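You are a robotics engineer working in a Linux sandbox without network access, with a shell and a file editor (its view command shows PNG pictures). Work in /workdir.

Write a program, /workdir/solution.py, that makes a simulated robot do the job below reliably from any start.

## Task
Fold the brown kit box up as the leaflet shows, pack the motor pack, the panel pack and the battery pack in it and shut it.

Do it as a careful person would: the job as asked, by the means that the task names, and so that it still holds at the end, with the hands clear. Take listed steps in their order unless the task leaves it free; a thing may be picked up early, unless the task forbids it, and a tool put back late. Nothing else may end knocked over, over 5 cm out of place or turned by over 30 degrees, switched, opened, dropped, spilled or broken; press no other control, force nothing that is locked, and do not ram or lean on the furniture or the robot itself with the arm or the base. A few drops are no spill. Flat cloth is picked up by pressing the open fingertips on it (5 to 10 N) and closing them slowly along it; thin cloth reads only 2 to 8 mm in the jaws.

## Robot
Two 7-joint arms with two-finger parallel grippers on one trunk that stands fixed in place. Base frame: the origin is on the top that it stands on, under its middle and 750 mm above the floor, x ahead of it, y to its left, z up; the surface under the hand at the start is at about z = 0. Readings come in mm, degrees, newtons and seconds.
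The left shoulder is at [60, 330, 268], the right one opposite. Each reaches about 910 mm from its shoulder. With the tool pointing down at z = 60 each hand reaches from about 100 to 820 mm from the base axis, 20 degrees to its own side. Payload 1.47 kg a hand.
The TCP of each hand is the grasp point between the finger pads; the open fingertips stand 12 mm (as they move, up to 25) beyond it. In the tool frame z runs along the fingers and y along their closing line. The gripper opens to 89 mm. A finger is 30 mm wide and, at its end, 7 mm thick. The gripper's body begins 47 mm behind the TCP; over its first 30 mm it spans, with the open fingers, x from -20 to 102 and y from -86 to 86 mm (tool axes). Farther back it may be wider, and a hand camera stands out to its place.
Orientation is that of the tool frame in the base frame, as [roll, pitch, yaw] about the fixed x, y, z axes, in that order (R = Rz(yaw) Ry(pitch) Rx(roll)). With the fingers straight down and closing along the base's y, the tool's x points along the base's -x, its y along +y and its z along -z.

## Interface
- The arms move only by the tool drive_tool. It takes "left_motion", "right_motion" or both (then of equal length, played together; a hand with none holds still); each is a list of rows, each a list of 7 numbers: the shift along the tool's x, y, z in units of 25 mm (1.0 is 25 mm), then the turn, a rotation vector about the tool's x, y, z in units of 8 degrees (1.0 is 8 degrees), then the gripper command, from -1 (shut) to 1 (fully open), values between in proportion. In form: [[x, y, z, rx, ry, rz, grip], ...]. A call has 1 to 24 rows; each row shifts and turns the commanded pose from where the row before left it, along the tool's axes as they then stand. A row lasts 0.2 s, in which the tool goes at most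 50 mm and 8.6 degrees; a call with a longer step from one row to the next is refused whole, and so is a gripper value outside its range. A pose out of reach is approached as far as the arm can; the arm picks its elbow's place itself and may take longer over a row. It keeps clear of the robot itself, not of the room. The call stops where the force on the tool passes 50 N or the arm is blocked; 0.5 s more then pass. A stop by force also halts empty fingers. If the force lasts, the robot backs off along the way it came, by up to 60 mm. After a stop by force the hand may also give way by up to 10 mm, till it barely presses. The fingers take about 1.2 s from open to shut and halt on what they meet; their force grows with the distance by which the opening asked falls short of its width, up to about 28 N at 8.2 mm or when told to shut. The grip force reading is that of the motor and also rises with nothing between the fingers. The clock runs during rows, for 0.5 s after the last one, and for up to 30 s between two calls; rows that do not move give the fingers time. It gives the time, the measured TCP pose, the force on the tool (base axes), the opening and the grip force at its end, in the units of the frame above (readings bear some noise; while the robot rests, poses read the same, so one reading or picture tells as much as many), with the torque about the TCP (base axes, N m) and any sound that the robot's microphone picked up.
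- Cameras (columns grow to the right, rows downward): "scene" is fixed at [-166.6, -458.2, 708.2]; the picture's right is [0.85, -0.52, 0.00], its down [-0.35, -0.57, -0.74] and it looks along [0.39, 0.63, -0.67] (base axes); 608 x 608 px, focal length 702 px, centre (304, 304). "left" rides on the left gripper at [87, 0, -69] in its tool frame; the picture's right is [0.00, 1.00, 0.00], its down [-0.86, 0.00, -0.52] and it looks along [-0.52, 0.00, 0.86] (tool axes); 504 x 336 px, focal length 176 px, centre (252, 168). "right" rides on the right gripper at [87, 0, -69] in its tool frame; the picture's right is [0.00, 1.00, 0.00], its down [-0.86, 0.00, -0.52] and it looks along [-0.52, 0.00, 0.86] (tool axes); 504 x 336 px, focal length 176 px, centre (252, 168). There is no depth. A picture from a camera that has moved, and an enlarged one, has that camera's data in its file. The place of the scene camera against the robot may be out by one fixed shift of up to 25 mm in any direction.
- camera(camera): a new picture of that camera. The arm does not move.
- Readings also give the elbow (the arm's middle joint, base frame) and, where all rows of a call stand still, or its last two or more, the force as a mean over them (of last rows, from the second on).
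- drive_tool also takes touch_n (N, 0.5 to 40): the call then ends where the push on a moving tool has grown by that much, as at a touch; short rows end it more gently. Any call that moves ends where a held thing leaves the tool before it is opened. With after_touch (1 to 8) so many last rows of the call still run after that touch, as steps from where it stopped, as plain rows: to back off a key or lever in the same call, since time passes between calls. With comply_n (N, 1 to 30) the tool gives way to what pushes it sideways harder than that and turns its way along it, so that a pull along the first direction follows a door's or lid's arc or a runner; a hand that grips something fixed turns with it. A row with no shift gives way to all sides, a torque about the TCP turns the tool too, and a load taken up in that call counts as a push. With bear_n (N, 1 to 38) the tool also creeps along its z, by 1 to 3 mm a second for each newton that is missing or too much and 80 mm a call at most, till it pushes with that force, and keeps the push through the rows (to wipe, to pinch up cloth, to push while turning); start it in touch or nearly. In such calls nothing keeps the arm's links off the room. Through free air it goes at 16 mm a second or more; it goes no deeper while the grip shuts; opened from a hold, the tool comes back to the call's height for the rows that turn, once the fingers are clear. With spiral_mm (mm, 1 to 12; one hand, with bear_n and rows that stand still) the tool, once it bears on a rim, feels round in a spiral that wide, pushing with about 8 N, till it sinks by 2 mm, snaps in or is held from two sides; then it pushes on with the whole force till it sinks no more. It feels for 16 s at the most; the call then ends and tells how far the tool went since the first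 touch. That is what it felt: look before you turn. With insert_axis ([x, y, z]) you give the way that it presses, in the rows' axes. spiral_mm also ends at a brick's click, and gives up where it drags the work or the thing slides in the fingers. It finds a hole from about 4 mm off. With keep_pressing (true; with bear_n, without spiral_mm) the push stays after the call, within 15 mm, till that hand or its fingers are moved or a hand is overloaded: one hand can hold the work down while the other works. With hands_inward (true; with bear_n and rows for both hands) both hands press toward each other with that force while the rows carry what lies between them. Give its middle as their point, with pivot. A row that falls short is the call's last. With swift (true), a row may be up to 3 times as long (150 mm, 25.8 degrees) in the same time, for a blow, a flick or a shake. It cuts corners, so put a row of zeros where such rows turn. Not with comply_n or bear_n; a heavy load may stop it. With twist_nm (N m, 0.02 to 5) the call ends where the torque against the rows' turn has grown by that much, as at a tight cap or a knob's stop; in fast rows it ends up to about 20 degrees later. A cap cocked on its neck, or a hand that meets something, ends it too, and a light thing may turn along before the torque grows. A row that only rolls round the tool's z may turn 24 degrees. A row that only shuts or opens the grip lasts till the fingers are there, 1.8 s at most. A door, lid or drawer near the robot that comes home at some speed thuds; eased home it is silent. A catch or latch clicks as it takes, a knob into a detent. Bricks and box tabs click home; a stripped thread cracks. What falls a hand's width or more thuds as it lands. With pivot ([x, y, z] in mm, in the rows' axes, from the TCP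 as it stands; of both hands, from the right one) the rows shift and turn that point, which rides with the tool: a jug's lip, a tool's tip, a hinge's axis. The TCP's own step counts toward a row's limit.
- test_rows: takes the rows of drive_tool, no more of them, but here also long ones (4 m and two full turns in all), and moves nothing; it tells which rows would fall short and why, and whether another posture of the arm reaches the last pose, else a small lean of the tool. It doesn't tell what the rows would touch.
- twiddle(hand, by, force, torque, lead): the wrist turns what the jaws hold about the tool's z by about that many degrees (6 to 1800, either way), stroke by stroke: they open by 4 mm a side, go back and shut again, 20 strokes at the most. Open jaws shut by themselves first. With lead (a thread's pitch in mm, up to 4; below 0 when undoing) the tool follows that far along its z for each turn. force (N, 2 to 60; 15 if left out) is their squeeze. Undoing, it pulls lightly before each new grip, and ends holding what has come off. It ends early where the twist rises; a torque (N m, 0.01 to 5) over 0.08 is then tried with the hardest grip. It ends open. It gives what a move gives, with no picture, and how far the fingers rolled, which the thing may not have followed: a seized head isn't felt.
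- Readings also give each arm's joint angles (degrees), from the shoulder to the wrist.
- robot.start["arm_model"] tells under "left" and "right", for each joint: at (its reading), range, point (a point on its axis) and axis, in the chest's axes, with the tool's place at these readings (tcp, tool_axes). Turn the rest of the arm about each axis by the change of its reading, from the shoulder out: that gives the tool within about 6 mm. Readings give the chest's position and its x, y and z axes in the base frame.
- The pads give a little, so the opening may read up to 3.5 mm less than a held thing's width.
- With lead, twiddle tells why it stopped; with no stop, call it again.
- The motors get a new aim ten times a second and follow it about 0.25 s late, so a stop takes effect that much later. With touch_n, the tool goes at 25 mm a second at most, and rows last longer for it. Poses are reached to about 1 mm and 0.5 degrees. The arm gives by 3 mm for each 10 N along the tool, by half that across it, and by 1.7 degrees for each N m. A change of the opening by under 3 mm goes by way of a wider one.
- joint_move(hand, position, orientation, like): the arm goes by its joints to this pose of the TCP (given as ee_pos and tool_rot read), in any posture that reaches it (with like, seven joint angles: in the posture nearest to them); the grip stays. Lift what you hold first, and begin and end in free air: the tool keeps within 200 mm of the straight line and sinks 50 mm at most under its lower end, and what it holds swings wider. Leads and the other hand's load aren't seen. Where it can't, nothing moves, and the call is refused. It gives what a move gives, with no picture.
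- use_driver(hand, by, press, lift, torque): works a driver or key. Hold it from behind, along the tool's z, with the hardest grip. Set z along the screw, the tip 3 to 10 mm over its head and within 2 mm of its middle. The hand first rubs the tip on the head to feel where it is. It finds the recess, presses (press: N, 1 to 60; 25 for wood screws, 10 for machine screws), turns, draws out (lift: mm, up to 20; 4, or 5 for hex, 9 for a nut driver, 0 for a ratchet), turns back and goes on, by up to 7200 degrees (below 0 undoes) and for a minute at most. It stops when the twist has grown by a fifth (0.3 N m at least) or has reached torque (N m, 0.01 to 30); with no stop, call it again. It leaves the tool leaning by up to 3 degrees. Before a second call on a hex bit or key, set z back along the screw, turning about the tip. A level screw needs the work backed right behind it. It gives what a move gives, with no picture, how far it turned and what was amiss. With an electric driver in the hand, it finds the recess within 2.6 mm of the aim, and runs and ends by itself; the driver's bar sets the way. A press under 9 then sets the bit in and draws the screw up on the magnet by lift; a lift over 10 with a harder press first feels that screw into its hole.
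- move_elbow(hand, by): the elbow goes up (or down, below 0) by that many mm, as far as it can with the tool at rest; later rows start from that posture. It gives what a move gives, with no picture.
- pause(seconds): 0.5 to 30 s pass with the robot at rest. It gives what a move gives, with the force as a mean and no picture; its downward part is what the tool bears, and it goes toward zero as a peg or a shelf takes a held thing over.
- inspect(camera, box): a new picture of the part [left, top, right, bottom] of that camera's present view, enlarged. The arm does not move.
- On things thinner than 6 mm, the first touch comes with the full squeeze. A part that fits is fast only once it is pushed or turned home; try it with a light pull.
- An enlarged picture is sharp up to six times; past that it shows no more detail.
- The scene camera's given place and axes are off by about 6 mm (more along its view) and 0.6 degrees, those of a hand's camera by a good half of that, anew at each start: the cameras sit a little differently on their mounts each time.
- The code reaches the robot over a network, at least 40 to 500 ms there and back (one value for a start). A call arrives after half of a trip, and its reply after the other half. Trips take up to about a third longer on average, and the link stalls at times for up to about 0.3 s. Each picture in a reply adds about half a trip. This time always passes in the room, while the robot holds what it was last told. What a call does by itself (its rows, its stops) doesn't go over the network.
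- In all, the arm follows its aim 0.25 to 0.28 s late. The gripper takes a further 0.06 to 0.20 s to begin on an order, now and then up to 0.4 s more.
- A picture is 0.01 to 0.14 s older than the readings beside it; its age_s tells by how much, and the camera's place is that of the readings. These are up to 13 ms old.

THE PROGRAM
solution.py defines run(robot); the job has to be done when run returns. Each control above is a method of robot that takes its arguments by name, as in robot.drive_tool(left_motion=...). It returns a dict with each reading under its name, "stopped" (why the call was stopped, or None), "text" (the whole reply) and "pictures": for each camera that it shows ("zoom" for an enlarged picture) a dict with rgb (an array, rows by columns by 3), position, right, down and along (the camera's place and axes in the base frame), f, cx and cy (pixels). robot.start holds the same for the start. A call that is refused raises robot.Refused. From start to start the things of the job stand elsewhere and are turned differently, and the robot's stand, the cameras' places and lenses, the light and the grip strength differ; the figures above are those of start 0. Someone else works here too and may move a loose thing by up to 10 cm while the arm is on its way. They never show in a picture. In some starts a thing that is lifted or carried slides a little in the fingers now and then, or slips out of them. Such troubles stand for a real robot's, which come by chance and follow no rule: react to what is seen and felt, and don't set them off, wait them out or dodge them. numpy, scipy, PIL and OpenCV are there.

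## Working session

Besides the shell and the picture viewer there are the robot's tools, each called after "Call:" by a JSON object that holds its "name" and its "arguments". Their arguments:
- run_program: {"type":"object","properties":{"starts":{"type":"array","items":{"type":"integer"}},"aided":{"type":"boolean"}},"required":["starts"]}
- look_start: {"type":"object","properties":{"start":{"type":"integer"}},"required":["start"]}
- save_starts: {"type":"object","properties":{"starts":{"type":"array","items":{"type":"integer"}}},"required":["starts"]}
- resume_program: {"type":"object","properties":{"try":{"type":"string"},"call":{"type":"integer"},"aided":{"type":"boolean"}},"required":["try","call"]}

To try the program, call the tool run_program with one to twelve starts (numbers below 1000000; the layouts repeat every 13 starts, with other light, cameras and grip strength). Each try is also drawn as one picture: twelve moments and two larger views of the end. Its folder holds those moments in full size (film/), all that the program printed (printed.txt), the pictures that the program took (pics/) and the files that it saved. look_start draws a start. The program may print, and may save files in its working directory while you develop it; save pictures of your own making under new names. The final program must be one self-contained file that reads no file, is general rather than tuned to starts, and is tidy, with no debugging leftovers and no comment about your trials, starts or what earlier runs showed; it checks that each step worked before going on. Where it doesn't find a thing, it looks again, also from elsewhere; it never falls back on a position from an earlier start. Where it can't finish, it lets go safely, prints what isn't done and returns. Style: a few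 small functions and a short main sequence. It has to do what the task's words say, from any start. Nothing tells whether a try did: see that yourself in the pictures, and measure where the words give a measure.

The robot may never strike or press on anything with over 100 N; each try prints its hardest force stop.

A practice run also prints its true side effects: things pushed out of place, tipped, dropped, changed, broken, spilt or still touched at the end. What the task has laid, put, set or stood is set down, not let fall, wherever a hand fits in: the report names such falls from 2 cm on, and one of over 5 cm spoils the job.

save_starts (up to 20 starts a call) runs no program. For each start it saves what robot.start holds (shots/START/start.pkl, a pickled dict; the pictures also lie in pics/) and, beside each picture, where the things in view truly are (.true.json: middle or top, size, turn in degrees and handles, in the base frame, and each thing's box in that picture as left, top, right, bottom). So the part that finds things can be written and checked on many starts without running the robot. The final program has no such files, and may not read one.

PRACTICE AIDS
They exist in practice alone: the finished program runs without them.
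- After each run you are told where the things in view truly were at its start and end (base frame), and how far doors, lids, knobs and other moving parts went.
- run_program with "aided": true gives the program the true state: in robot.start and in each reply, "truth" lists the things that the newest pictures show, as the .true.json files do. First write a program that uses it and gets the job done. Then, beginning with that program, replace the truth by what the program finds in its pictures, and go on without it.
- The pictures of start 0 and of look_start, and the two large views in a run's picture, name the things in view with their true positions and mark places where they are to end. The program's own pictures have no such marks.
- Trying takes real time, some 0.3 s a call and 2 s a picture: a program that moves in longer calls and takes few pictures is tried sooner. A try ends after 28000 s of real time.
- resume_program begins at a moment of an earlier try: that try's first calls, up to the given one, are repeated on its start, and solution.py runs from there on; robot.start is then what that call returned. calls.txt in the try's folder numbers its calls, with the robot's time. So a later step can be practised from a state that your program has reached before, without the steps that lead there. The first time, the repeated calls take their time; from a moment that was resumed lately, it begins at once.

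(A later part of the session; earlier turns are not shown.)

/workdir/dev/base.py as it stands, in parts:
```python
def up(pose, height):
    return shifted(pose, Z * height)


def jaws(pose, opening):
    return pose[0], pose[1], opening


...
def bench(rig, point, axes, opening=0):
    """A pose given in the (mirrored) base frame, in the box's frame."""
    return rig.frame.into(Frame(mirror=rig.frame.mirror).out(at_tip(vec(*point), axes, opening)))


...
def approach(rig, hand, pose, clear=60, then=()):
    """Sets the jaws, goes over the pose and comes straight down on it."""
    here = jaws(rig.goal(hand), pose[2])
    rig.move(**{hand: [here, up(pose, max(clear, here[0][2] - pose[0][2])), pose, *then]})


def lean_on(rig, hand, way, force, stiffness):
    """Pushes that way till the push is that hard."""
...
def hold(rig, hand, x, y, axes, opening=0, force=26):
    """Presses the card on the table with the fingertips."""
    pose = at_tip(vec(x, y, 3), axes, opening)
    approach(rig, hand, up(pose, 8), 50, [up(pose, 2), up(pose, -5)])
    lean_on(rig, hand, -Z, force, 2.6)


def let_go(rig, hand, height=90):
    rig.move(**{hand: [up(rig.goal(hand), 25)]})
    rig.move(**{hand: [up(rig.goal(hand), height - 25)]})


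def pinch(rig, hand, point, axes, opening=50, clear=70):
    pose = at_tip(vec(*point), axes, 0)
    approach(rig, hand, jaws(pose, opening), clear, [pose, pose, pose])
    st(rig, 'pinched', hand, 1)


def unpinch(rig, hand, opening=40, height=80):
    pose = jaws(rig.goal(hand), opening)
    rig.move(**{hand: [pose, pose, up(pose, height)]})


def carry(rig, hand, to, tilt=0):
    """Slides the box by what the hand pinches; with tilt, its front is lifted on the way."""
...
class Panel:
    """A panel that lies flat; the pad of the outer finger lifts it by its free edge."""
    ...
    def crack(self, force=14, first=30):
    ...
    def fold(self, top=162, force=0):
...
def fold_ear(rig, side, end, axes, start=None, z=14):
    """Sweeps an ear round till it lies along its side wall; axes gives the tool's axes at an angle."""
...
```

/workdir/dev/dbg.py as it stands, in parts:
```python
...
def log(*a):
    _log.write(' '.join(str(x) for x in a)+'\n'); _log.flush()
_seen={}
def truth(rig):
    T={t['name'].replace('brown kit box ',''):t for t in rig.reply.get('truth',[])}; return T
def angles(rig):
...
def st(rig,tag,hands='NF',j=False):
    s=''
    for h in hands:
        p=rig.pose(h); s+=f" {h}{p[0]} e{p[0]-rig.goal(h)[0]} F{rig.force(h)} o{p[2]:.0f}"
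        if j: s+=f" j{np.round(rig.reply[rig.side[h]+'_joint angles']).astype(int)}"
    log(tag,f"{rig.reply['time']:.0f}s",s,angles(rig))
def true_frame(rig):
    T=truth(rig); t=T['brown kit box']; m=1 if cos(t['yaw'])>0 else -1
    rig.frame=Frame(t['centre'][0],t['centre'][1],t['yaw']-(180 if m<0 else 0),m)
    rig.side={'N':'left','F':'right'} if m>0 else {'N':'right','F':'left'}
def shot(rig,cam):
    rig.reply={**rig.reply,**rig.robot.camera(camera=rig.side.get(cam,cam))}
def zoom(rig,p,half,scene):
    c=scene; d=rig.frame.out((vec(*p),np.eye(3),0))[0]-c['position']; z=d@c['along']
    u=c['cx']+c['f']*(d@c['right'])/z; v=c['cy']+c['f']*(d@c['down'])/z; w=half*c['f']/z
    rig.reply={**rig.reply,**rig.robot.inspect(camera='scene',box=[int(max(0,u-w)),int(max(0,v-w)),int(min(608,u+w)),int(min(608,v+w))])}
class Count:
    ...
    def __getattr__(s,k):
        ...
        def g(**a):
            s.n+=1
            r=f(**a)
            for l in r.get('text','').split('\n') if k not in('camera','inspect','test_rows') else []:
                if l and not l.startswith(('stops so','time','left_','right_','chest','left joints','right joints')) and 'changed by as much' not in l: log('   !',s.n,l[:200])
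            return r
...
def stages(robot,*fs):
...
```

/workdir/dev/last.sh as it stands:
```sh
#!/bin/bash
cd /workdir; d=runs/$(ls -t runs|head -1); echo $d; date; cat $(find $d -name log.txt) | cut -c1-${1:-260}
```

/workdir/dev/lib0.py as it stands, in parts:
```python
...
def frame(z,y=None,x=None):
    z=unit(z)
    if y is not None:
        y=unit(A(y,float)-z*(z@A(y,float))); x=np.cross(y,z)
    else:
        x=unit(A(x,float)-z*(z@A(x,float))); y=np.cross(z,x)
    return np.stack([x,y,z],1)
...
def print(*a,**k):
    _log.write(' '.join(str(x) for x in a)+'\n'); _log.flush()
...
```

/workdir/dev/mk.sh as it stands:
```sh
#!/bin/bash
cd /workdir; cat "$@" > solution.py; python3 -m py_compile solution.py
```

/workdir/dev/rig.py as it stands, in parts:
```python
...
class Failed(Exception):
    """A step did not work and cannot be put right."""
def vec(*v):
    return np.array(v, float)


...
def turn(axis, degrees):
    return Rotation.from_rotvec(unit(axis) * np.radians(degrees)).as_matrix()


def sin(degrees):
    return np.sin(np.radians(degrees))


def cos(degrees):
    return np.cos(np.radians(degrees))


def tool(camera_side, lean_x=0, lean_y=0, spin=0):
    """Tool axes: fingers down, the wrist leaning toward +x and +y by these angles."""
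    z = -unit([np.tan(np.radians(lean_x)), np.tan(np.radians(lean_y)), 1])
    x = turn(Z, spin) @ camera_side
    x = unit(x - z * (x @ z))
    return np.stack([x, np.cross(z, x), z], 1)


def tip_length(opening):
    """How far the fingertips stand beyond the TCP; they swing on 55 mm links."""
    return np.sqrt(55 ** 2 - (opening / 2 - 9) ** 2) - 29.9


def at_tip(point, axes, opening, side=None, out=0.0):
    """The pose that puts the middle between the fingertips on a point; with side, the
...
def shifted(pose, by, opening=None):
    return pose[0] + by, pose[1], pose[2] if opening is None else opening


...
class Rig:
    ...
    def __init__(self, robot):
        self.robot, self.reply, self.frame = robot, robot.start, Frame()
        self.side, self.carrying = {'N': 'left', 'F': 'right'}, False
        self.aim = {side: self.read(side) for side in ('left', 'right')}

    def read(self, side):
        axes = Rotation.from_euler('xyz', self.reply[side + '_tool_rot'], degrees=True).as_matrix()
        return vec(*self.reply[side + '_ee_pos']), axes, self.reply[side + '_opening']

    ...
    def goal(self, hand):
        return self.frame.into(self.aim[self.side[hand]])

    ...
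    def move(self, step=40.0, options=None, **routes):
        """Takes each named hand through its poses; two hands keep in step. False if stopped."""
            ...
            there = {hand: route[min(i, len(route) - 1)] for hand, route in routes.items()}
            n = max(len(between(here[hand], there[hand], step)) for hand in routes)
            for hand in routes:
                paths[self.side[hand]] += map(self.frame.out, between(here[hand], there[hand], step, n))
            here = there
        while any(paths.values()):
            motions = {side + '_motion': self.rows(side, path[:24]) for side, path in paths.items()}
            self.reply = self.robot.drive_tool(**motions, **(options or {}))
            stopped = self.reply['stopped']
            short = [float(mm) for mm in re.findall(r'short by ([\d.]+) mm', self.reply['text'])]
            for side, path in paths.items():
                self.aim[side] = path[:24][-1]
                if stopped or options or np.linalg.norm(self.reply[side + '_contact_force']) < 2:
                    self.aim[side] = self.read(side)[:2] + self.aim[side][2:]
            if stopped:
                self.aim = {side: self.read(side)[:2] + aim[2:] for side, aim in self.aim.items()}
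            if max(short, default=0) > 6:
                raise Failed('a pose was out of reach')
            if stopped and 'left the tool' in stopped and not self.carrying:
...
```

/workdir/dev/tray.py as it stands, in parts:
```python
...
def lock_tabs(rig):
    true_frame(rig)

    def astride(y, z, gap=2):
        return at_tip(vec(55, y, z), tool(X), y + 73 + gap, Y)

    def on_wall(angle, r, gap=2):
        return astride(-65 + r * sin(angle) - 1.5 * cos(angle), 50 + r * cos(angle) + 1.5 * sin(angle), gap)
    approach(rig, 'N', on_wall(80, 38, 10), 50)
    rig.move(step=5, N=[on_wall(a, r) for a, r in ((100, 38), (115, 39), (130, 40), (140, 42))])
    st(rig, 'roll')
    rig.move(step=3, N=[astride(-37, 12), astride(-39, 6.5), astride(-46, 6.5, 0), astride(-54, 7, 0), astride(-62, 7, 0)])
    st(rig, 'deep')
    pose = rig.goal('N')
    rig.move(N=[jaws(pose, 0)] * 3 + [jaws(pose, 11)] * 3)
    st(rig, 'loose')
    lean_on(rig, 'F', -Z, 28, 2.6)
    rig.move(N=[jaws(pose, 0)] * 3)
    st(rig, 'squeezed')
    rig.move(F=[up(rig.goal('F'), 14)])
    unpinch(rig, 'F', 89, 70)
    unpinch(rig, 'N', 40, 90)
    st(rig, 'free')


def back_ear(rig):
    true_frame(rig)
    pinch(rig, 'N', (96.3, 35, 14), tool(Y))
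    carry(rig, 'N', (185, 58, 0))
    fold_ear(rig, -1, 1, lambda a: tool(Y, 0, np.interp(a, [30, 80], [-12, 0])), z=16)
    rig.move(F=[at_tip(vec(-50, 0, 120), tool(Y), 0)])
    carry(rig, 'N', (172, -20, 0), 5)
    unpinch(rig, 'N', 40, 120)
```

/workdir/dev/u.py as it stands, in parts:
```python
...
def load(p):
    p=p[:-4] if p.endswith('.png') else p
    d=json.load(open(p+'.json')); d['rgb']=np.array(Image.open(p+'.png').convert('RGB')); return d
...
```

Call:
{"name": "run_program", "arguments": {"starts": [3], "aided": true}}

```text
start 3: the program ran to its end; ended at 291 s after 147 calls; force stops 0; side effects: kit box lid is still touched; picture: runs/051_start3/film.png
truly, at the start (base frame, mm): brown kit box middle [174.0, 145.0, 2.0], turned -12.0 degrees; motor pack middle [197.0, -169.0, 22.0], turned -63.0 degrees; brown kit box inside top [174.0, 147.0, 3.0], turned -12.0 degrees; panel pack middle [270.0, -140.0, 17.0], turned -72.0 degrees; battery pack middle [342.0, -111.0, 18.0], turned -60.0 degrees; box leaflet middle [473.0, 211.0, 133.0], turned -81.0 degrees; brown kit box right back ear middle [312.0, 213.0, 2.0], turned to 0.0 degrees (shut 90.0, open 0.0); brown kit box right side middle [292.0, 120.0, 2.0], turned to 0.0 degrees (shut 90.0, open 0.0); brown kit box right lid wing middle [321.0, 307.0, 2.0], turned to 0.0 degrees (shut 90.0, open 0.0); pack board middle [270.0, -140.0, 4.0], turned -68.0 degrees; brown kit box right front ear middle [272.0, 25.0, 2.0], turned to -0.0 degrees (shut 90.0, open 0.0); brown kit box back wall middle [194.0, 239.0, 2.0], turned to -0.0 degrees (shut 90.0, open 0.0); brown kit box lid middle [213.0, 327.0, 2.0], turned to 0.0 degrees (shut 90.0, open 0.0); brown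 kit box lid flap middle [231.0, 411.0, 2.0], turned to 0.0 degrees (shut 90.0, open 0.0); brown kit box front wall middle [154.0, 52.0, 2.0], turned to -0.0 degrees (shut 90.0, open 0.0); brown kit box wall top middle [148.0, 25.0, 2.0], turned to -0.0 degrees (shut 90.0, open 0.0)
truly, at the end (base frame, mm): brown kit box middle [174.0, -26.0, 7.0], turned 0.0 degrees; panel pack middle [271.0, -141.0, 17.0], turned -74.0 degrees; battery pack middle [342.0, -111.0, 18.0], turned -60.0 degrees; brown kit box back wall middle [175.0, 70.0, 2.0], turned to 1.3 degrees (shut 90.0, open 0.0); brown kit box right back ear middle [246.0, 50.0, 27.0], turned to 76.0 degrees (shut 90.0, open 0.0); brown kit box lid middle [176.0, 160.0, 1.0], turned to 2.0 degrees (shut 90.0, open 0.0); brown kit box right lid wing middle [266.0, 163.0, 20.0], turned to 94.1 degrees (shut 90.0, open 0.0); brown kit box lid flap middle [176.0, 234.0, 20.0], turned to 67.2 degrees (shut 90.0, open 0.0); brown kit box left back ear middle [104.0, 50.0, 28.0], turned to 77.2 degrees (shut 90.0, open 0.0); brown kit box right side middle [271.0, -25.0, 31.0], turned to 88.5 degrees (shut 90.0, open 0.0); brown kit box left lid wing middle [85.0, 164.0, 20.0], turned to 93.5 degrees (shut 90.0, open 0.0); brown kit box left side middle [77.0, -24.0, 31.0], turned to 88.5 degrees (shut 90.0, open 0.0); brown kit box right front ear middle [242.0, -93.0, 36.0], turned to 89.6 degrees (shut 90.0, open 0.0); brown kit box front wall middle [174.0, -96.0, 35.0], turned to 89.7 degrees (shut 90.0, open 0.0); box leaflet middle [473.0, 211.0, 133.0], turned -81.0 degrees; pack board middle [270.0, -140.0, 4.0], turned -68.0 degrees
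truly, parts that move: brown kit box right back ear turns from 90 (shut) to 0 (open) degrees: 0 at the start, -26.4 to 148.6 on the way, 76 at the end; brown kit box right side turns from 90 (shut) to 0 (open) degrees: 0 at the start, 0 to 146.8 on the way, 88.5 at the end; brown kit box right lid wing turns from 90 (shut) to 0 (open) degrees: 0 at the start, 0 to 172 on the way, 94.1 at the end; brown kit box right front ear turns from 90 (shut) to 0 (open) degrees: -0 at the start, -26.4 to 149.3 on the way, 89.6 at the end; brown kit box back wall turns from 90 (shut) to 0 (open) degrees: -0 at the start, -0 to 3.8 on the way, 1.3 at the end; brown kit box lid turns from 90 (shut) to 0 (open) degrees: 0 at the start, -0.1 to 2 on the way, 2 at the end; brown kit box lid flap turns from 90 (shut) to 0 (open) degrees: 0 at the start, 0 to 132.3 on the way, 67.2 at the end; brown kit box front wall turns from 90 (shut) to 0 (open) degrees: -0 at the start, -0.2 to 90.6 on the way, 89.7 at the end
```

```bash
cd /workdir; dev/last.sh 230 | sed 's/ e\[[^]]*\]//g' | sed -n '/far_side done/,$p'
```

```text
==== far_side done, calls 38
lean 84s  N[60.   5.  28.6] F[-7.8  9.7 33.6] o0 fbe=76 ffe=76 fs=76 box[0 0 2] 0 t0
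table 90s  F[-131.7   -4.3   25.3] F[-1.4 -3.   9.6] o45 j[ 82  18  10 132 -15  30   6] fbe=76 ffe=76 fs=76 box[ 1 -1  2] 0 t0
lean 94s  F[-117.9   -4.9   25. ] F[-12.8  -2.3   3.6] o48 fbe=76 ffe=76 fs=76 box[ 4 -1  2] 0 t0
  high 0.0 off 5.3 more 15.3
first 96s  F[-107.4   -6.2   47.8] F[-14.2  -4.8   3.1] o48 ns=29 fbe=76 ffe=76 fs=76 box[ 9 -3  2] 0 t0
  off 3.2
released 98s  F[-120.8   -5.1   25.9] F[0.9 0.7 0.1] o45 ns=8 fbe=76 ffe=76 fs=76 box[ 9 -3  2] 0 t0
folded 103s  F[-51.6  -3.7  49.8] F[-8.  -5.6 15.9] o25 j[ 79  16   5 130 -29  34  11] nbe=-24 nfe=-24 ns=146 fbe=76 ffe=76 fs=76 box[ 9 -3  1] 0 t0
left 106s  F[-91.1  -2.4 133.7] F[0.7 0.4 0.2] o40 nbe=-10 nfe=-10 ns=75 fbe=76 ffe=76 fs=76 box[ 9 -3  2] 0 t0
beside 111s  F[-112.2  -94.8   36.6] F[-1.2  0.4 -0.3] o0 j[ 83  14   8 133 -19  53  10] nbe=-10 nfe=13 ns=83 fbe=76 ffe=76 fs=76 box[-1  0  2] 0 t0
ear in 115s  F[-69.7 -49.   38.4] F[ 0.5 -0.6 -0.3] o0 j[ 69  13   9 137   6  32 -25] nbe=-10 nfe=148 ns=73 fbe=76 ffe=76 fs=76 box[-1  0  2] 0 t0
ear out 117s  F[ -78.6 -102.6   92.6] F[-0.5  0.8 -0.2] o0 nbe=-10 nfe=75 ns=68 fbe=76 ffe=76 fs=76 box[-1 -1  2] 0 t0
==== near_side done, calls 56
lean 125s  N[67.7 42.2 28.5] F[-7.8  6.9 29.2] o0 nbe=-10 ns=68 fbe=76 ffe=76 fs=76 box[-2  0  2] 0 t0
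lean 128s  F[  54.9 -153.6   25.3] F[ -2.1 -11.8   7.9] o48 nfe=75 fbe=76 ffe=76 fs=76 box[0 0 2] -1 t0
off -0.5074806934441369 more 6.507480693444137
curled 130s  F[  55.  -126.6   70.6] F[-3.4 -8.9  9.2] o47 iw=44 nfe=75 fbe=76 ffe=76 fs=76 wt=18 box[1 0 2] -1 t0
released 131s  F[  54.4 -161.7   28.8] F[ 0.7  0.1 -0.3] o45 iw=18 nfe=75 fbe=76 ffe=76 fs=76 wt=4 box[1 0 2] -1 t0
pinched 135s  F[  56.1 -126.5   56. ] F[-1.8 -3.8  4. ] o3 iw=75 nfe=75 fbe=76 ffe=76 fs=76 wt=15 box[1 0 2] -1 t0
up 138s  F[ 56.7 -73.6 109.1] F[ 0.5 -4.2 10.8] o3 fw=87 iw=2 nfe=88 ns=68 fbe=76 ffe=89 fs=72 wt=2 box[1 0 1] -1 t0
back 140s  F[  53.7 -114.6  166.6] F[-0.  -1.  -0.1] o40 fw=41 iw=26 nbe=-10 ns=68 fbe=76 ffe=77 fs=72 wt=6 box[1 0 2] -1 t0
==== front_wall done, calls 69
pinched 148s  N[95.8 36.4 37.4] F[-1.1  0.3  0. ] o3 j[ 68 -17 -43 169 -27  27 146] fw=38 iw=26 nfe=75 fbe=76 ffe=85 fs=89 wt=6 box[-1  0  2] 0 t0
before 151s  F[ -35.5 -179.    81.1] F[-0.3 -0.4  0.6] o0 fw=38 iw=26 nfe=75 fbe=76 ffe=86 fs=90 wt=6 box[0 0 2] 0 t0
up 154s  F[-45.5 -76.6  90.7] F[ 1.3 -2.7  1.2] o20 fw=90 iw=30 nfe=95 ns=67 fbe=76 ffe=90 fs=90 wt=8 box[-1  3  2] -1 t0
astride 156s  F[-81.9 -73.6  62.3] F[ 2.4 -2.1  5. ] o88 fw=90 iw=40 nbe=-10 nfe=98 ns=68 fbe=76 ffe=90 fs=90 wt=12 box[-1  2  2] -1 t0
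side in 157s  F[-73.3 -72.1  69.3] F[-0.7 -4.   8.1] o66 fw=90 iw=48 nbe=-10 nfe=90 ns=90 fbe=76 ffe=90 fs=90 wt=14 box[-1  3  2] -1 t0
press 159s  F[-71.  -65.9  67.6] F[-1.7 -9.8 15.5] o66 fw=91 iw=52 nbe=-10 nfe=91 ns=90 fbe=76 ffe=91 fs=90 wt=38 box[0 4 2] -1 t0
==== roll_wall done, calls 78
roll 168s  N[ 54.  -55.1  42. ] F[0.5 1.4 2.4] o38 F[-70.3 -70.   65. ] F[1.1 1.9 5.7] o64 fw=88 iw=61 nbe=-10 nfe=90 ns=90 fbe=76 ffe=90 fs=88 wt=79 box[0 0 2] 0 t0
deep 170s  N[ 54.5 -65.8  31.1] F[-1.3  6.8 10.4] o19 F[-70.5 -72.   64.9] F[-0.5 -2.8  7.8] o64 fw=89 iw=89 nbe=-10 nfe=90 ns=89 fbe=76 ffe=90 fs=88 wt=78 box[ 0 -1  2] 0 t0
loose 172s  N[ 54.5 -66.5  31.1] F[-0.9  3.9  7.2] o17 F[-70.4 -72.   65.2] F[-2.  -3.6  7.5] o64 fw=89 iw=95 nbe=-10 nfe=90 ns=89 fbe=76 ffe=90 fs=88 wt=75 box[ 0 -1  2] 0 t0
   ! 83 stopped in row 1 (right hand): the held thing left the tool; the commanded pose is now the measured one
lean 176s  F[-68.4 -69.6  63.1] F[-1.1 -8.  27.8] o69 fw=90 iw=102 nbe=-10 nfe=90 ns=90 fbe=76 ffe=91 fs=88 wt=70 box[0 0 2] 0 t0
squeezed 178s  N[ 54.7 -67.5  31.1] F[ 0.7  2.7 -2.1] o9 F[-68.4 -69.2  62.7] F[-1.1 -6.6 26.5] o69 fw=90 iw=108 nbe=-10 nfe=90 ns=90 fbe=76 ffe=90 fs=88 wt=72 box[0 1 2] 0 t0
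   ! 88 stopped in row 1 (right hand): the held thing left the tool; the commanded pose is now the measured one
free 184s  N[ 55.9 -69.2 121.6] F[ 1.1  0.4 -1. ] o40 F[-70.6 -71.9 135.6] F[-2.  -0.6  0.1] o89 fw=90 iw=106 nbe=-10 nfe=90 ns=90 fbe=76 ffe=90 fs=88 wt=73 box[ 0 -1  2] 0 t0
==== lock_tabs done, calls 91
pinched 190s  N[96.1 37.2 39.5] F[ 0.6 -0.1 -0.1] o3 j[ 68 -19 -45 169 -30  28 146] fw=90 iw=106 nfe=90 ns=90 fbe=76 ffe=90 fs=90 wt=73 box[0 0 2] 0 t0
carried 193s  N[96.5 35.1 39.1] F[0.  1.7 3. ] o3 j[ 85  -5 -40 159  -8  25 143] fw=90 iw=106 nbe=-10 nfe=90 ns=89 fbe=76 ffe=90 fs=90 wt=73 box[ 0 -3  2] 0 t0
beside 197s  F[-107.3   93.    38.7] F[-1.5  0.3  0.3] o0 j[ 86  16   2 137   0  15  -2] fw=90 iw=106 nbe=15 ns=89 fbe=76 ffe=90 fs=90 wt=73 box[ 0 -3  2] 0 t0
ear in 201s  F[-71.3  51.5  40.1] F[1.  0.2 0.7] o0 j[ 81  14   2 135   0  30  -6] fw=90 iw=106 nbe=151 nfe=90 ns=88 fbe=76 ffe=90 fs=90 wt=73 box[ 0 -3  2] 0 t0
ear out 203s  F[-74.1 101.2  94.4] F[-0.2 -1.  -0.3] o0 fw=90 iw=106 nbe=77 ns=88 fbe=76 ffe=90 fs=90 wt=73 box[ 0 -3  2] 0 t0
carried 207s  N[98.1 32.5 41.2] F[-0.9  1.6 10. ] o3 j[ 169  -12 -115  148  -22   28  163] bw=4 fw=90 iw=106 nbe=77 ns=88 fbe=76 ffe=90 fs=91 wt=73 box[ 2 -6  6] 0 t4
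==== back_ear done, calls 100
lean 215s  N[ 63.1 187.   28.4] F[-3.   6.5 25.2] o0 bw=2 iw=106 nbe=77 ns=88 fbe=76 fs=90 wt=73 box[0 0 7] 0 t3
table 218s  F[-119.1  185.6   27.6] F[-0.8 -2.3  5.4] o46 j[ 83  19   6 136 -31  11  27] bw=2 nbe=77 ns=88 fbe=76 ffe=90 fs=90 box[0 0 7] 0 t3
lean 223s  F[-107.8  184.9   28.4] F[-13.    0.4   4.5] o48 bw=2 nbe=77 ns=88 lid=2 fbe=76 ffe=90 fs=90 box[1 0 7] 0 t3
  high 3.1 off 2.3 more 13.4
first 225s  F[-100.1  182.5   46.5] F[-12.   -2.6   1. ] o47 bw=2 nbe=77 nlw=27 ns=88 lid=2 fbe=76 ffe=90 fs=89 box[ 6 -2  7] 0 t3
  off 1.6
released 226s  F[-111.8  183.4   28.8] F[-0.3 -2.4  4.2] o45 bw=2 nbe=77 nlw=8 ns=88 lid=2 fbe=76 ffe=90 fs=89 box[ 6 -2  7] 0 t3
folded 232s  F[-57.7 184.2  35.6] F[-7.  -4.1 14.1] o25 j[ 87  18  -4 135 -46  16  35] bw=2 nbe=77 nfe=90 nlw=172 ns=88 lid=2 fbe=76 fs=89 box[ 6 -2  7] 0 t3
lean 232s  F[-57.7 184.2  35.6] F[-7.  -4.1 14.1] o25 bw=2 nbe=77 nfe=90 nlw=172 ns=88 lid=2 fbe=76 fs=89 box[ 6 -2  7] 0 t3
left 235s  F[-86.  184.  123.9] F[ 0.4 -0.4 -0.2] o40 bw=2 nbe=77 nlw=94 ns=88 lid=2 fbe=76 ffe=90 fs=88 box[ 6 -2  7] 0 t3
==== near_wing done, calls 114
lean 244s  F[-54.3 186.1  27.7] F[  0.5 -10.8  26.8] o0 bw=2 nbe=77 nfe=90 nlw=94 ns=88 lid=2 fbe=76 fs=88 box[0 1 7] 0 t3
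table 249s  N[120.1 189.8  25.7] F[0.5 3.  4.4] o45 j[113 -32 -90 158 -51  40 160] bw=2 nbe=77 nfe=90 nlw=94 ns=88 lid=2 fbe=76 fs=88 box[0 1 7] 0 t3
lean 253s  N[106.1 190.1  28. ] F[12.7  1.8  0.5] o47 bw=2 nbe=77 nfe=90 nlw=94 ns=88 lid=2 fbe=76 flw=4 fs=88 box[-3  1  7] 0 t3
  high 0.4 off 4.0 more 13.6
first 254s  N[ 96.4 190.3  48.3] F[11.1  3.2  2.8] o47 bw=2 nbe=77 nfe=90 nlw=94 ns=88 lid=2 fbe=76 flw=36 fs=88 box[-6  2  7] 0 t3
  off 3.6
released 256s  N[109.1 190.2  26.3] F[-0.1 -0.3  0.2] o45 bw=2 nbe=77 nfe=90 nlw=94 ns=88 lid=2 fbe=76 flw=13 fs=88 box[-6  2  7] 0 t3
folded 262s  N[ 53.6 189.5  34. ] F[3.3 2.5 8.4] o24 j[108 -38 -82 162 -43  47 158] bw=2 nbe=77 nfe=90 nlw=94 ns=88 lid=2 fbe=76 flw=172 fs=88 box[-6  2  7] 0 t3
lean 263s  N[ 54.6 189.3  33.2] F[4.5 1.7 9.5] o24 bw=2 nbe=77 nfe=90 nlw=94 ns=88 lid=2 fbe=76 flw=172 fs=88 box[-6  2  7] 0 t3
left 266s  N[ 82.1 188.6 125.1] F[ 0.5  0.2 -0.3] o40 bw=2 nbe=77 nfe=90 nlw=94 ns=88 lid=2 fbe=76 flw=94 fs=88 box[-6  2  7] 0 t3
==== far_wing done, calls 132
N over 269s  N[ 74.8 301.4 144.4] F[ 0.  -0.2  1. ] o45 j[ 83 -87 -59 160 -50 101  67] bw=2 nbe=77 nfe=90 nlw=94 ns=88 lid=2 fbe=76 flw=94 fs=88 box[0 0 7] 0 t3
lean 274s  F[ 40.4 127.9  26.3] F[ -5.3 -12.8  27.7] o0 iw=106 nbe=77 nlw=94 ns=88 lid=2 fbe=76 ffe=90 flw=94 fs=88 box[0 1 7] 0 t3
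table 277s  N[ 56.7 279.4  27.4] F[-1.5  0.4  8.7] o45 j[ 76 -87 -89 172 -78  87  66] iw=106 nbe=77 nlw=94 ns=88 lid=2 fbe=76 ffe=90 flw=94 fs=88 box[0 1 7] 0 t3
lean 280s  N[ 57.1 270.   27.2] F[-1.1 15.2  3. ] o47 iw=106 nbe=77 nlw=94 ns=88 lid=2 fbe=76 ffe=90 flw=94 fs=88 box[0 1 7] 0 t3
  high 2.5 off 0.6 more 8.0
first 282s  N[ 57.2 263.5  48.1] F[-0.4 13.2  3.9] o47 iw=106 nbe=77 nlw=94 ns=88 lid=2 lf=32 fbe=76 ffe=90 flw=94 fs=88 box[0 1 7] 0 t3
  off 0.4
released 284s  N[ 57.  276.9  28.1] F[ 0.2 -0.3  1.1] o45 iw=106 nbe=77 nlw=94 ns=88 lid=2 lf=11 fbe=76 ffe=90 flw=94 fs=88 box[0 1 7] 0 t3
folded 288s  N[ 56.4 230.3  50.9] F[0.1 4.6 1.2] o24 j[ 78 -92 -89 171 -75  82  68] iw=106 nbe=77 nlw=94 ns=88 lid=2 lf=132 fbe=76 ffe=90 flw=94 fs=88 box[0 1 7] 0 t3
left 290s  N[ 56.6 250.1 124.4] F[ 0.5  0.  -0.3] o40 iw=106 nbe=77 nlw=94 ns=88 lid=2 lf=67 fbe=76 ffe=90 flw=94 fs=88 box[0 1 7] 0 t3
==== fold_flap done, calls 146
```

```bash
cd /workdir; ls runs/051_start3/pics | head; ls runs/051_start3/pics | wc -l; sed -n 76,92p runs/051_start3/calls.txt | cut -c1-200; python3 - <<'E'
import pickle
S=pickle.load(open('shots/0/start.pkl','rb')); print(S.keys()); print(S['text'][:1500])
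E
```

```text
000_left.json
000_left.png
000_right.json
000_right.png
000_scene.json
000_scene.png
181_zoom.json
181_zoom.png
8
76 157.4 s drive_tool
77 159.2 s drive_tool
78 161.2 s drive_tool
79 165.2 s drive_tool
80 167.7 s drive_tool
81 170.3 s drive_tool
82 172.1 s drive_tool
83 173.1 s drive_tool
84 174.8 s drive_tool
85 175.7 s drive_tool
86 176.5 s drive_tool
87 178.2 s drive_tool
88 179.4 s drive_tool
89 180.6 s drive_tool
90 182.4 s drive_tool
91 184.4 s drive_tool
92 190.2 s drive_tool
dict_keys(['stopped', 'text', 'time', 'left_ee_pos', 'left_tool_rot', 'left_contact_force', 'left_ft_torque', 'left_opening', 'left_gripper_force', 'left_joint angles', 'left_elbow', 'right_ee_pos', 'right_tool_rot', 'right_contact_force', 'right_ft_torque', 'right_opening', 'right_gripper_force', 'right_joint angles', 'right_elbow', 'chest position', 'chest axes', 'pictures', 'arm_model'])
time: 0.0
left_ee_pos: [605.1, 202.6, 238.2]
left_tool_rot: [-180.0, 0.0, -179.9]
left_contact_force: [0.6, 0.6, -0.4]
left_ft_torque: [-0.01, 0.02, 0.02]
left_opening: 89.0
left_gripper_force: 0.0
left_joint angles: [-26.6, 23.6, 48.4, 93.1, -18.3, 71.7, -154.7]
left_elbow: [212.6, 364.4, 525.0]
right_ee_pos: [432.7, -164.4, 266.5]
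right_tool_rot: [-180.0, 0.0, -180.0]
right_contact_force: [0.2, 0.4, -0.2]
right_ft_torque: [0.02, -0.03, -0.03]
right_opening: 88.4
right_gripper_force: 0.1
right_joint angles: [82.9, -22.6, -51.4, 123.8, -18.4, 71.7, -140.3]
right_elbow: [88.0, -416.0, 551.0]
chest position: [-0.2, 0.1, 268.2]
chest axes: [[1.0, 0.0004, 0.0], [-0.0004, 1.0, 0.0], [0.0, 0.0, 1.0]]
```

```bash
cd /workdir; python3 - <<'E'
s=open('dev/rig.py').read()
s=s.replace("self.side, self.carrying = {'N': 'left', 'F': 'right'}, False","self.side, self.carrying, self.clicks = {'N': 'left', 'F': 'right'}, False, 0")
s=s.replace("""            stopped = self.reply['stopped']
""","""            stopped = self.reply['stopped']
            self.clicks += sum(heard.count('click') for heard in re.findall(r'heard: (.*)', self.reply['text']))
""")
open('dev/rig.py','w').write(s)
s=open('dev/tray.py').read()
i=s.index("    st(rig, 'roll')")
s=s[:i]+'''    st(rig, 'roll')
    eased = jaws(up(rig.pose('F'), 3), rig.goal('F')[2])
    rig.move(F=[eased])
    rig.move(step=3, N=[astride(-37, 12), astride(-39, 6.5), astride(-46, 6.5, 0), astride(-54, 7, 0), astride(-62, 7, 0)])
    st(rig, 'deep')
    pose, rig.clicks = rig.goal('N'), 0
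    for _ in range(4):
        rig.move(N=[jaws(pose, 0)] * 3)
        st(rig, 'squeezed')
        rig.move(N=[jaws(pose, 11)] * 3)
        st(rig, 'loose')
        lean_on(rig, 'F', -Z, 28, 2.6)
        if rig.clicks >= 2:
            unpinch(rig, 'N', 30, 80)
            st(rig, 'free')
            return
        rig.move(F=[eased])
    raise Failed('the tabs do not click')


def squeeze_ear(rig, hand, side, axes):
    """Pinches a back ear flat against its side wall, so that it stays turned in."""
    def at(angle, opening):
        point = vec(side * (96.3 - 38 * sin(angle) + 1.5 * cos(angle)), 83.2 + 38 * cos(angle) + 1.5 * sin(angle), 14)
        return at_tip(point, axes, opening, -side * X)
    arc = [at(55, 44), at(75, 44), at(95, 44), at(115, 42), at(135, 34), at(155, 23)]
    shut = at_tip(vec(side * 94, 46, 14), axes, 0)
    approach(rig, hand, arc[0], 55)
    st(rig, 'behind', hand, 1)
    rig.move(step=10, **{hand: [*arc, shut, shut, shut]})
    st(rig, 'squeezed', hand, 1)
    return [jaws(shut, 23), *arc[::-1], up(arc[0], 60)]


def back_ears(rig):
    true_frame(rig)
    rig.move(N=[at_tip(vec(80, 20, 100), tool(X, spin=-45), 44), at_tip(vec(85, 100, 90), tool(-Y), 44)])
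    out = squeeze_ear(rig, 'N', 1, tool(-Y))
    rig.move(F=[up(rig.goal('F'), 14)])
    unpinch(rig, 'F', 89, 70)
    carry(rig, 'N', (185, 58, 0))
    fold_ear(rig, -1, 1, lambda a: tool(Y, 0, np.interp(a, [30, 80], [-12, 0])), z=16)
    rig.move(step=10, F=squeeze_ear(rig, 'F', -1, tool(Y, 0, -8)))
    st(rig, 'ear left', 'F')
    rig.move(F=[at_tip(vec(-50, 0, 120), tool(Y), 0)])
    carry(rig, 'N', (172, -20, 0), 5)
    hold(rig, 'F', -40, 10, tool(Y), force=12)
    rig.move(step=10, N=out)
    st(rig, 'ear left', 'N')
    let_go(rig, 'F', 100)
'''
open('dev/tray.py','w').write(s)
s=open('dev/dbg.py').read()
s=s.replace("""    T={t['name'].replace('brown kit box ',''):t for t in rig.reply.get('truth',[])}; return T""","""    T={t['name'].replace('brown kit box ',''):t for t in rig.reply.get('truth',[])}; _seen.update(T); return T""")
s=s.replace("""            r=f(**a)
""","""            r=f(**a)
            if s.n==1: log('keys',list(r),list(r.get('pictures',{})))
""")
open('dev/dbg.py','w').write(s)
E
cat > dev/lid.py <<'E'
BACK = vec(0, 71.7, 1.5)
def near_wing(rig):
    true_frame(rig)
    rig.move(N=[at_tip(vec(90, 150, 100), tool(X, spin=-45), 0)])
    hold(rig, 'N', 60, 186, tool(X, 8))
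    rig.move(F=[at_tip(vec(-90, 130, 120), tool(Y, 0, -15), 45)])
    wing = Panel(rig, 'F', vec(-92, 190, 1.5), -X, 40, Y, (0, -15))
    wing.crack()
    wing.fold(178, 10)
def far_wing(rig):
    true_frame(rig)
    rig.move(F=[at_tip(vec(-60, 170, 100), tool(Y, -5, -8, 45), 0)])
    let_go(rig, 'N', 70)
    hold(rig, 'F', -55, 186, tool(-X, -5))
    rig.move(N=[at_tip(vec(110, 186, 90), tool(-Y), 45)])
    wing = Panel(rig, 'N', vec(92, 190, 1.5), X, 40, -Y)
    wing.crack()
    wing.fold(178, 10)
def fold_flap(rig):
    true_frame(rig)
    rig.move(N=[at_tip(vec(100, 220, 130), tool(X, spin=-45), 45), at_tip(vec(70, 300, 120), tool(X, 10), 45)]); st(rig, 'N over', 'N', 1)
    let_go(rig, 'F', 70)
    hold(rig, 'F', 40, 132, tool(-X, 0, -8))
    flap = Panel(rig, 'N', vec(52, 252.6, 1.5), Y, 39.9, X, (10, 0))
    flap.crack()
    flap.fold(140)
def back_wall(rig):
    true_frame(rig)
    let_go(rig, 'F', 80)
    hold(rig, 'F', -30, -25, tool(X, 0, -10), force=15)
    pinch(rig, 'N', (52, 252.6, 14), tool(X, 10), 56, 60)
    start = rig.goal('N')
    def at(angle):
        return shifted(start, 180.9 * vec(0, cos(angle) - 1, sin(angle)))
    for a in (20, 40, 60, 80):
        rig.move(step=20, N=[at(b) for b in range(a - 15, a + 1, 5)]); st(rig, f'raised {a}', 'N')
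    rig.move(step=20, N=[at(85), at(89)]); st(rig, 'raised', 'NF', 1)
    rig.move(N=[at(a) for a in range(85, 44, -5)]); st(rig, 'lowered', 'N')
    unpinch(rig, 'N', 70, 60); st(rig, 'let go', 'N')
    let_go(rig, 'F', 90)
    true_frame(rig)
    rig.move(N=[at_tip(vec(110, 100, 190), tool(X, spin=-45), 40)], F=[at_tip(vec(-30, -90, 150), tool(X), 0)])
    pinch(rig, 'N', (96.3, 20, 14), tool(-Y), 40)
    carry(rig, 'N', (190, 60, 0), 4)
    unpinch(rig, 'N', 40, 200)
    rig.move(N=[at_tip(vec(110, 270, 240), tool(X), 89)]); st(rig, 'N parked', 'N', 1)
PACKS = {'panel pack': ((74, 52, 18), (-42, 0), 90), 'motor pack': ((62, 40, 28), (33, -24), 0), 'battery pack': ((56, 33, 19), (33, 26), 0)}
def pack_all(rig):
    true_frame(rig)
    for name, (size, place, yaw) in PACKS.items():
        t = _seen[name]
        c = rig.frame.axes.T @ (vec(*t['centre']) - rig.frame.origin)
        along = rig.frame.axes.T @ vec(cos(t['yaw']), sin(t['yaw']), 0)
        camera = turn(Z, yaw) @ X
        along = along * np.sign(along @ vec(1, 1, 0))
        low = max(5, size[2] - 15)
        rig.move(F=[at_tip(vec(*c[:2], 130), tool(along), 0)])
        pinch(rig, 'F', (*c[:2], 8 + low + tip_length(0) - tip_length(size[1])), tool(along), size[1] + 26)
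        grip = rig.goal('F')
        there = (vec(*place, grip[0][2] - 5), tool(camera), 0)
        rig.carrying = True
        rig.move(F=[up(grip, 80), up(there, 85), up(there, 6)]); st(rig, 'over', 'F', 1)
        rig.move(F=[up(there, -3)], options={'touch_n': 3}); st(rig, 'down', 'F')
        rig.carrying = False
        unpinch(rig, 'F', size[1] + 7, 90)
        truth(rig); t = _seen[name]; log(name, rig.frame.axes.T @ (vec(*t['centre']) - rig.frame.origin), t['yaw'], t['tilt'])
def lid_point(angle, r, off=1.5):
    """A point on the lid's outer face; the back wall takes the first 90 degrees."""
    hinge = BACK + 48.2 * vec(0, cos(min(angle, 90)), sin(min(angle, 90)))
    return hinge + r * vec(0, cos(angle), sin(angle)) + off * vec(0, sin(angle), -cos(angle)) + X * 50
def shut_lid(rig):
    true_frame(rig)
    pose = at_tip(vec(-45, -70, 51), tool(X, 0, -35), 0)
    approach(rig, 'F', up(pose, 10), 40, [up(pose, 2)])
    lean_on(rig, 'F', -Z, 12, 2.2); st(rig, 'holding', 'F', 1)
    def ridge(angle, down):
        return at_tip(lid_point(angle, 132.7) - Z * down, tool(X, np.interp(angle, [50, 80], [10, 0])), 89, Y)
    def face(angle, lean=0, opening=89):
        return at_tip(lid_point(angle, 98), tool(X, 0, lean), opening, Y)
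    approach(rig, 'N', shifted(ridge(36, 2), Y * 4), 70); st(rig, 'behind', 'N', 1)
    rig.move(step=15, N=[ridge(a, np.interp(a, [45, 90], [10, 34])) for a in range(42, 91, 6)]); st(rig, 'upright')
    rig.move(step=15, N=[face(a) for a in range(96, 127, 6)]); st(rig, 'over', 'NF', 1)
    rig.move(F=[shifted(rig.goal('F'), vec(0, -8, 14))])
    rig.move(F=[shifted(rig.goal('F'), vec(-10, -70, 40)), bench(rig, (260, -200, 200), tool(X))]); st(rig, 'F gone', 'N')
    rig.move(step=15, N=[face(132, -4), face(138, -10), face(144, -16), face(150, -22)]); st(rig, '150', 'N')
    zoom(rig, (0, 0, 60), 130, rig.scene)
    rig.move(step=6, N=[face(150, -22, o) for o in (80, 70, 60, 52)] + [face(154, -22, 44), face(158, -22, 38), face(158, -22, 36)]); st(rig, 'flap in', 'N')
    zoom(rig, (0, 0, 60), 130, rig.scene)
    rig.move(step=4, N=[face(162, -22, 35), face(168, -22, 35)]); st(rig, 'entered', 'N')
    zoom(rig, (0, 0, 60), 130, rig.scene)
    rig.move(step=6, N=[face(168, -14, 45), face(168, -6, 52), face(168, 2, 56), face(169, 8, 56)]); st(rig, 'released', 'N')
    rig.move(step=4, N=[face(175, 8, 56), face(183, 8, 56)]); st(rig, 'home', 'N')
    rig.move(step=10, N=[up(rig.goal('N'), 20), up(rig.goal('N'), 100)]); st(rig, 'clear', 'N')
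    rig.reply = rig.robot.pause(seconds=5); shot(rig, 'N'); st(rig, 'later', 'N') if 'time' in rig.reply else 0
def run(robot):
    stages(robot, drag_blank, far_side, near_side, front_wall, roll_wall, lock_tabs, back_ears, near_wing, far_wing, fold_flap, back_wall, pack_all, shut_lid)
E
dev/mk.sh dev/rig.py dev/dbg.py dev/base.py dev/tray.py dev/lid.py
```

```text
(no output)
```

Call:
{"name": "run_program", "arguments": {"starts": [3], "aided": true}}

```text
start 3: the program ran to its end; ended at 436 s after 217 calls; force stops 0; side effects: none; picture: runs/052_start3/film.png
truly, at the start (base frame, mm): brown kit box middle [174.0, 145.0, 2.0], turned -12.0 degrees; motor pack middle [197.0, -169.0, 22.0], turned -63.0 degrees; brown kit box inside top [174.0, 147.0, 3.0], turned -12.0 degrees; panel pack middle [270.0, -140.0, 17.0], turned -72.0 degrees; battery pack middle [342.0, -111.0, 18.0], turned -60.0 degrees; box leaflet middle [473.0, 211.0, 133.0], turned -81.0 degrees; brown kit box right back ear middle [312.0, 213.0, 2.0], turned to 0.0 degrees (shut 90.0, open 0.0); brown kit box right side middle [292.0, 120.0, 2.0], turned to 0.0 degrees (shut 90.0, open 0.0); brown kit box right lid wing middle [321.0, 307.0, 2.0], turned to 0.0 degrees (shut 90.0, open 0.0); pack board middle [270.0, -140.0, 4.0], turned -68.0 degrees; brown kit box right front ear middle [272.0, 25.0, 2.0], turned to -0.0 degrees (shut 90.0, open 0.0); brown kit box back wall middle [194.0, 239.0, 2.0], turned to -0.0 degrees (shut 90.0, open 0.0); brown kit box lid middle [213.0, 327.0, 2.0], turned to 0.0 degrees (shut 90.0, open 0.0); brown kit box lid flap middle [231.0, 411.0, 2.0], turned to 0.0 degrees (shut 90.0, open 0.0); brown kit box front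 wall middle [154.0, 52.0, 2.0], turned to -0.0 degrees (shut 90.0, open 0.0); brown kit box wall top middle [148.0, 25.0, 2.0], turned to -0.0 degrees (shut 90.0, open 0.0)
truly, at the end (base frame, mm): brown kit box middle [200.0, 69.0, 2.0], turned -8.0 degrees; motor pack middle [226.0, 35.0, 17.0], turned 173.0 degrees; brown kit box inside top [200.0, 70.0, 3.0], turned -8.0 degrees; panel pack middle [156.0, 75.0, 12.0], turned -97.0 degrees; battery pack middle [236.0, 89.0, 13.0], turned 173.0 degrees; brown kit box wall top middle [191.0, 1.0, 50.0], turned to 86.5 degrees (shut 90.0, open 0.0); brown kit box inner wall middle [191.0, 4.0, 26.0], turned to 92.6 degrees (shut 90.0, open 0.0); brown kit box front wall middle [190.0, -3.0, 26.0], turned to 89.4 degrees (shut 90.0, open 0.0); brown kit box right side middle [295.0, 56.0, 26.0], turned to 91.2 degrees (shut 90.0, open 0.0); brown kit box right back ear middle [277.0, 121.0, 25.0], turned to 103.1 degrees (shut 90.0, open 0.0); brown kit box left side middle [103.0, 81.0, 26.0], turned to 89.1 degrees (shut 90.0, open 0.0); brown kit box back wall middle [212.0, 160.0, 14.0], turned to 31.8 degrees (shut 90.0, open 0.0); brown kit box left back ear middle [139.0, 144.0, 26.0], turned to 92.6 degrees (shut 90.0, open 0.0); pack board middle [270.0, -139.0, 4.0], turned -68.0 degrees; brown kit box right lid wing middle [312.0, 227.0, 68.0], turned to 94.4 degrees (shut 90.0, open 0.0); brown kit box lid middle [222.0, 242.0, 50.0], turned to -11.2 degrees (shut 90.0, open 0.0)
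truly, parts that move: brown kit box right back ear turns from 90 (shut) to 0 (open) degrees: 0 at the start, -26.3 to 172 on the way, 103.1 at the end; brown kit box right side turns from 90 (shut) to 0 (open) degrees: 0 at the start, 0 to 146.8 on the way, 91.2 at the end; brown kit box right lid wing turns from 90 (shut) to 0 (open) degrees: 0 at the start, 0 to 172 on the way, 94.4 at the end; brown kit box right front ear turns from 90 (shut) to 0 (open) degrees: -0 at the start, -26.3 to 147.4 on the way, 89.6 at the end; brown kit box back wall turns from 90 (shut) to 0 (open) degrees: -0 at the start, -0.1 to 83 on the way, 31.8 at the end; brown kit box lid turns from 90 (shut) to 0 (open) degrees: 0 at the start, -28.7 to 14.1 on the way, -11.2 at the end; brown kit box lid flap turns from 90 (shut) to 0 (open) degrees: 0 at the start, -1 to 142.3 on the way, 50.8 at the end; brown kit box front wall turns from 90 (shut) to 0 (open) degrees: -0 at the start, -0.2 to 90.6 on the way, 89.4 at the end
```

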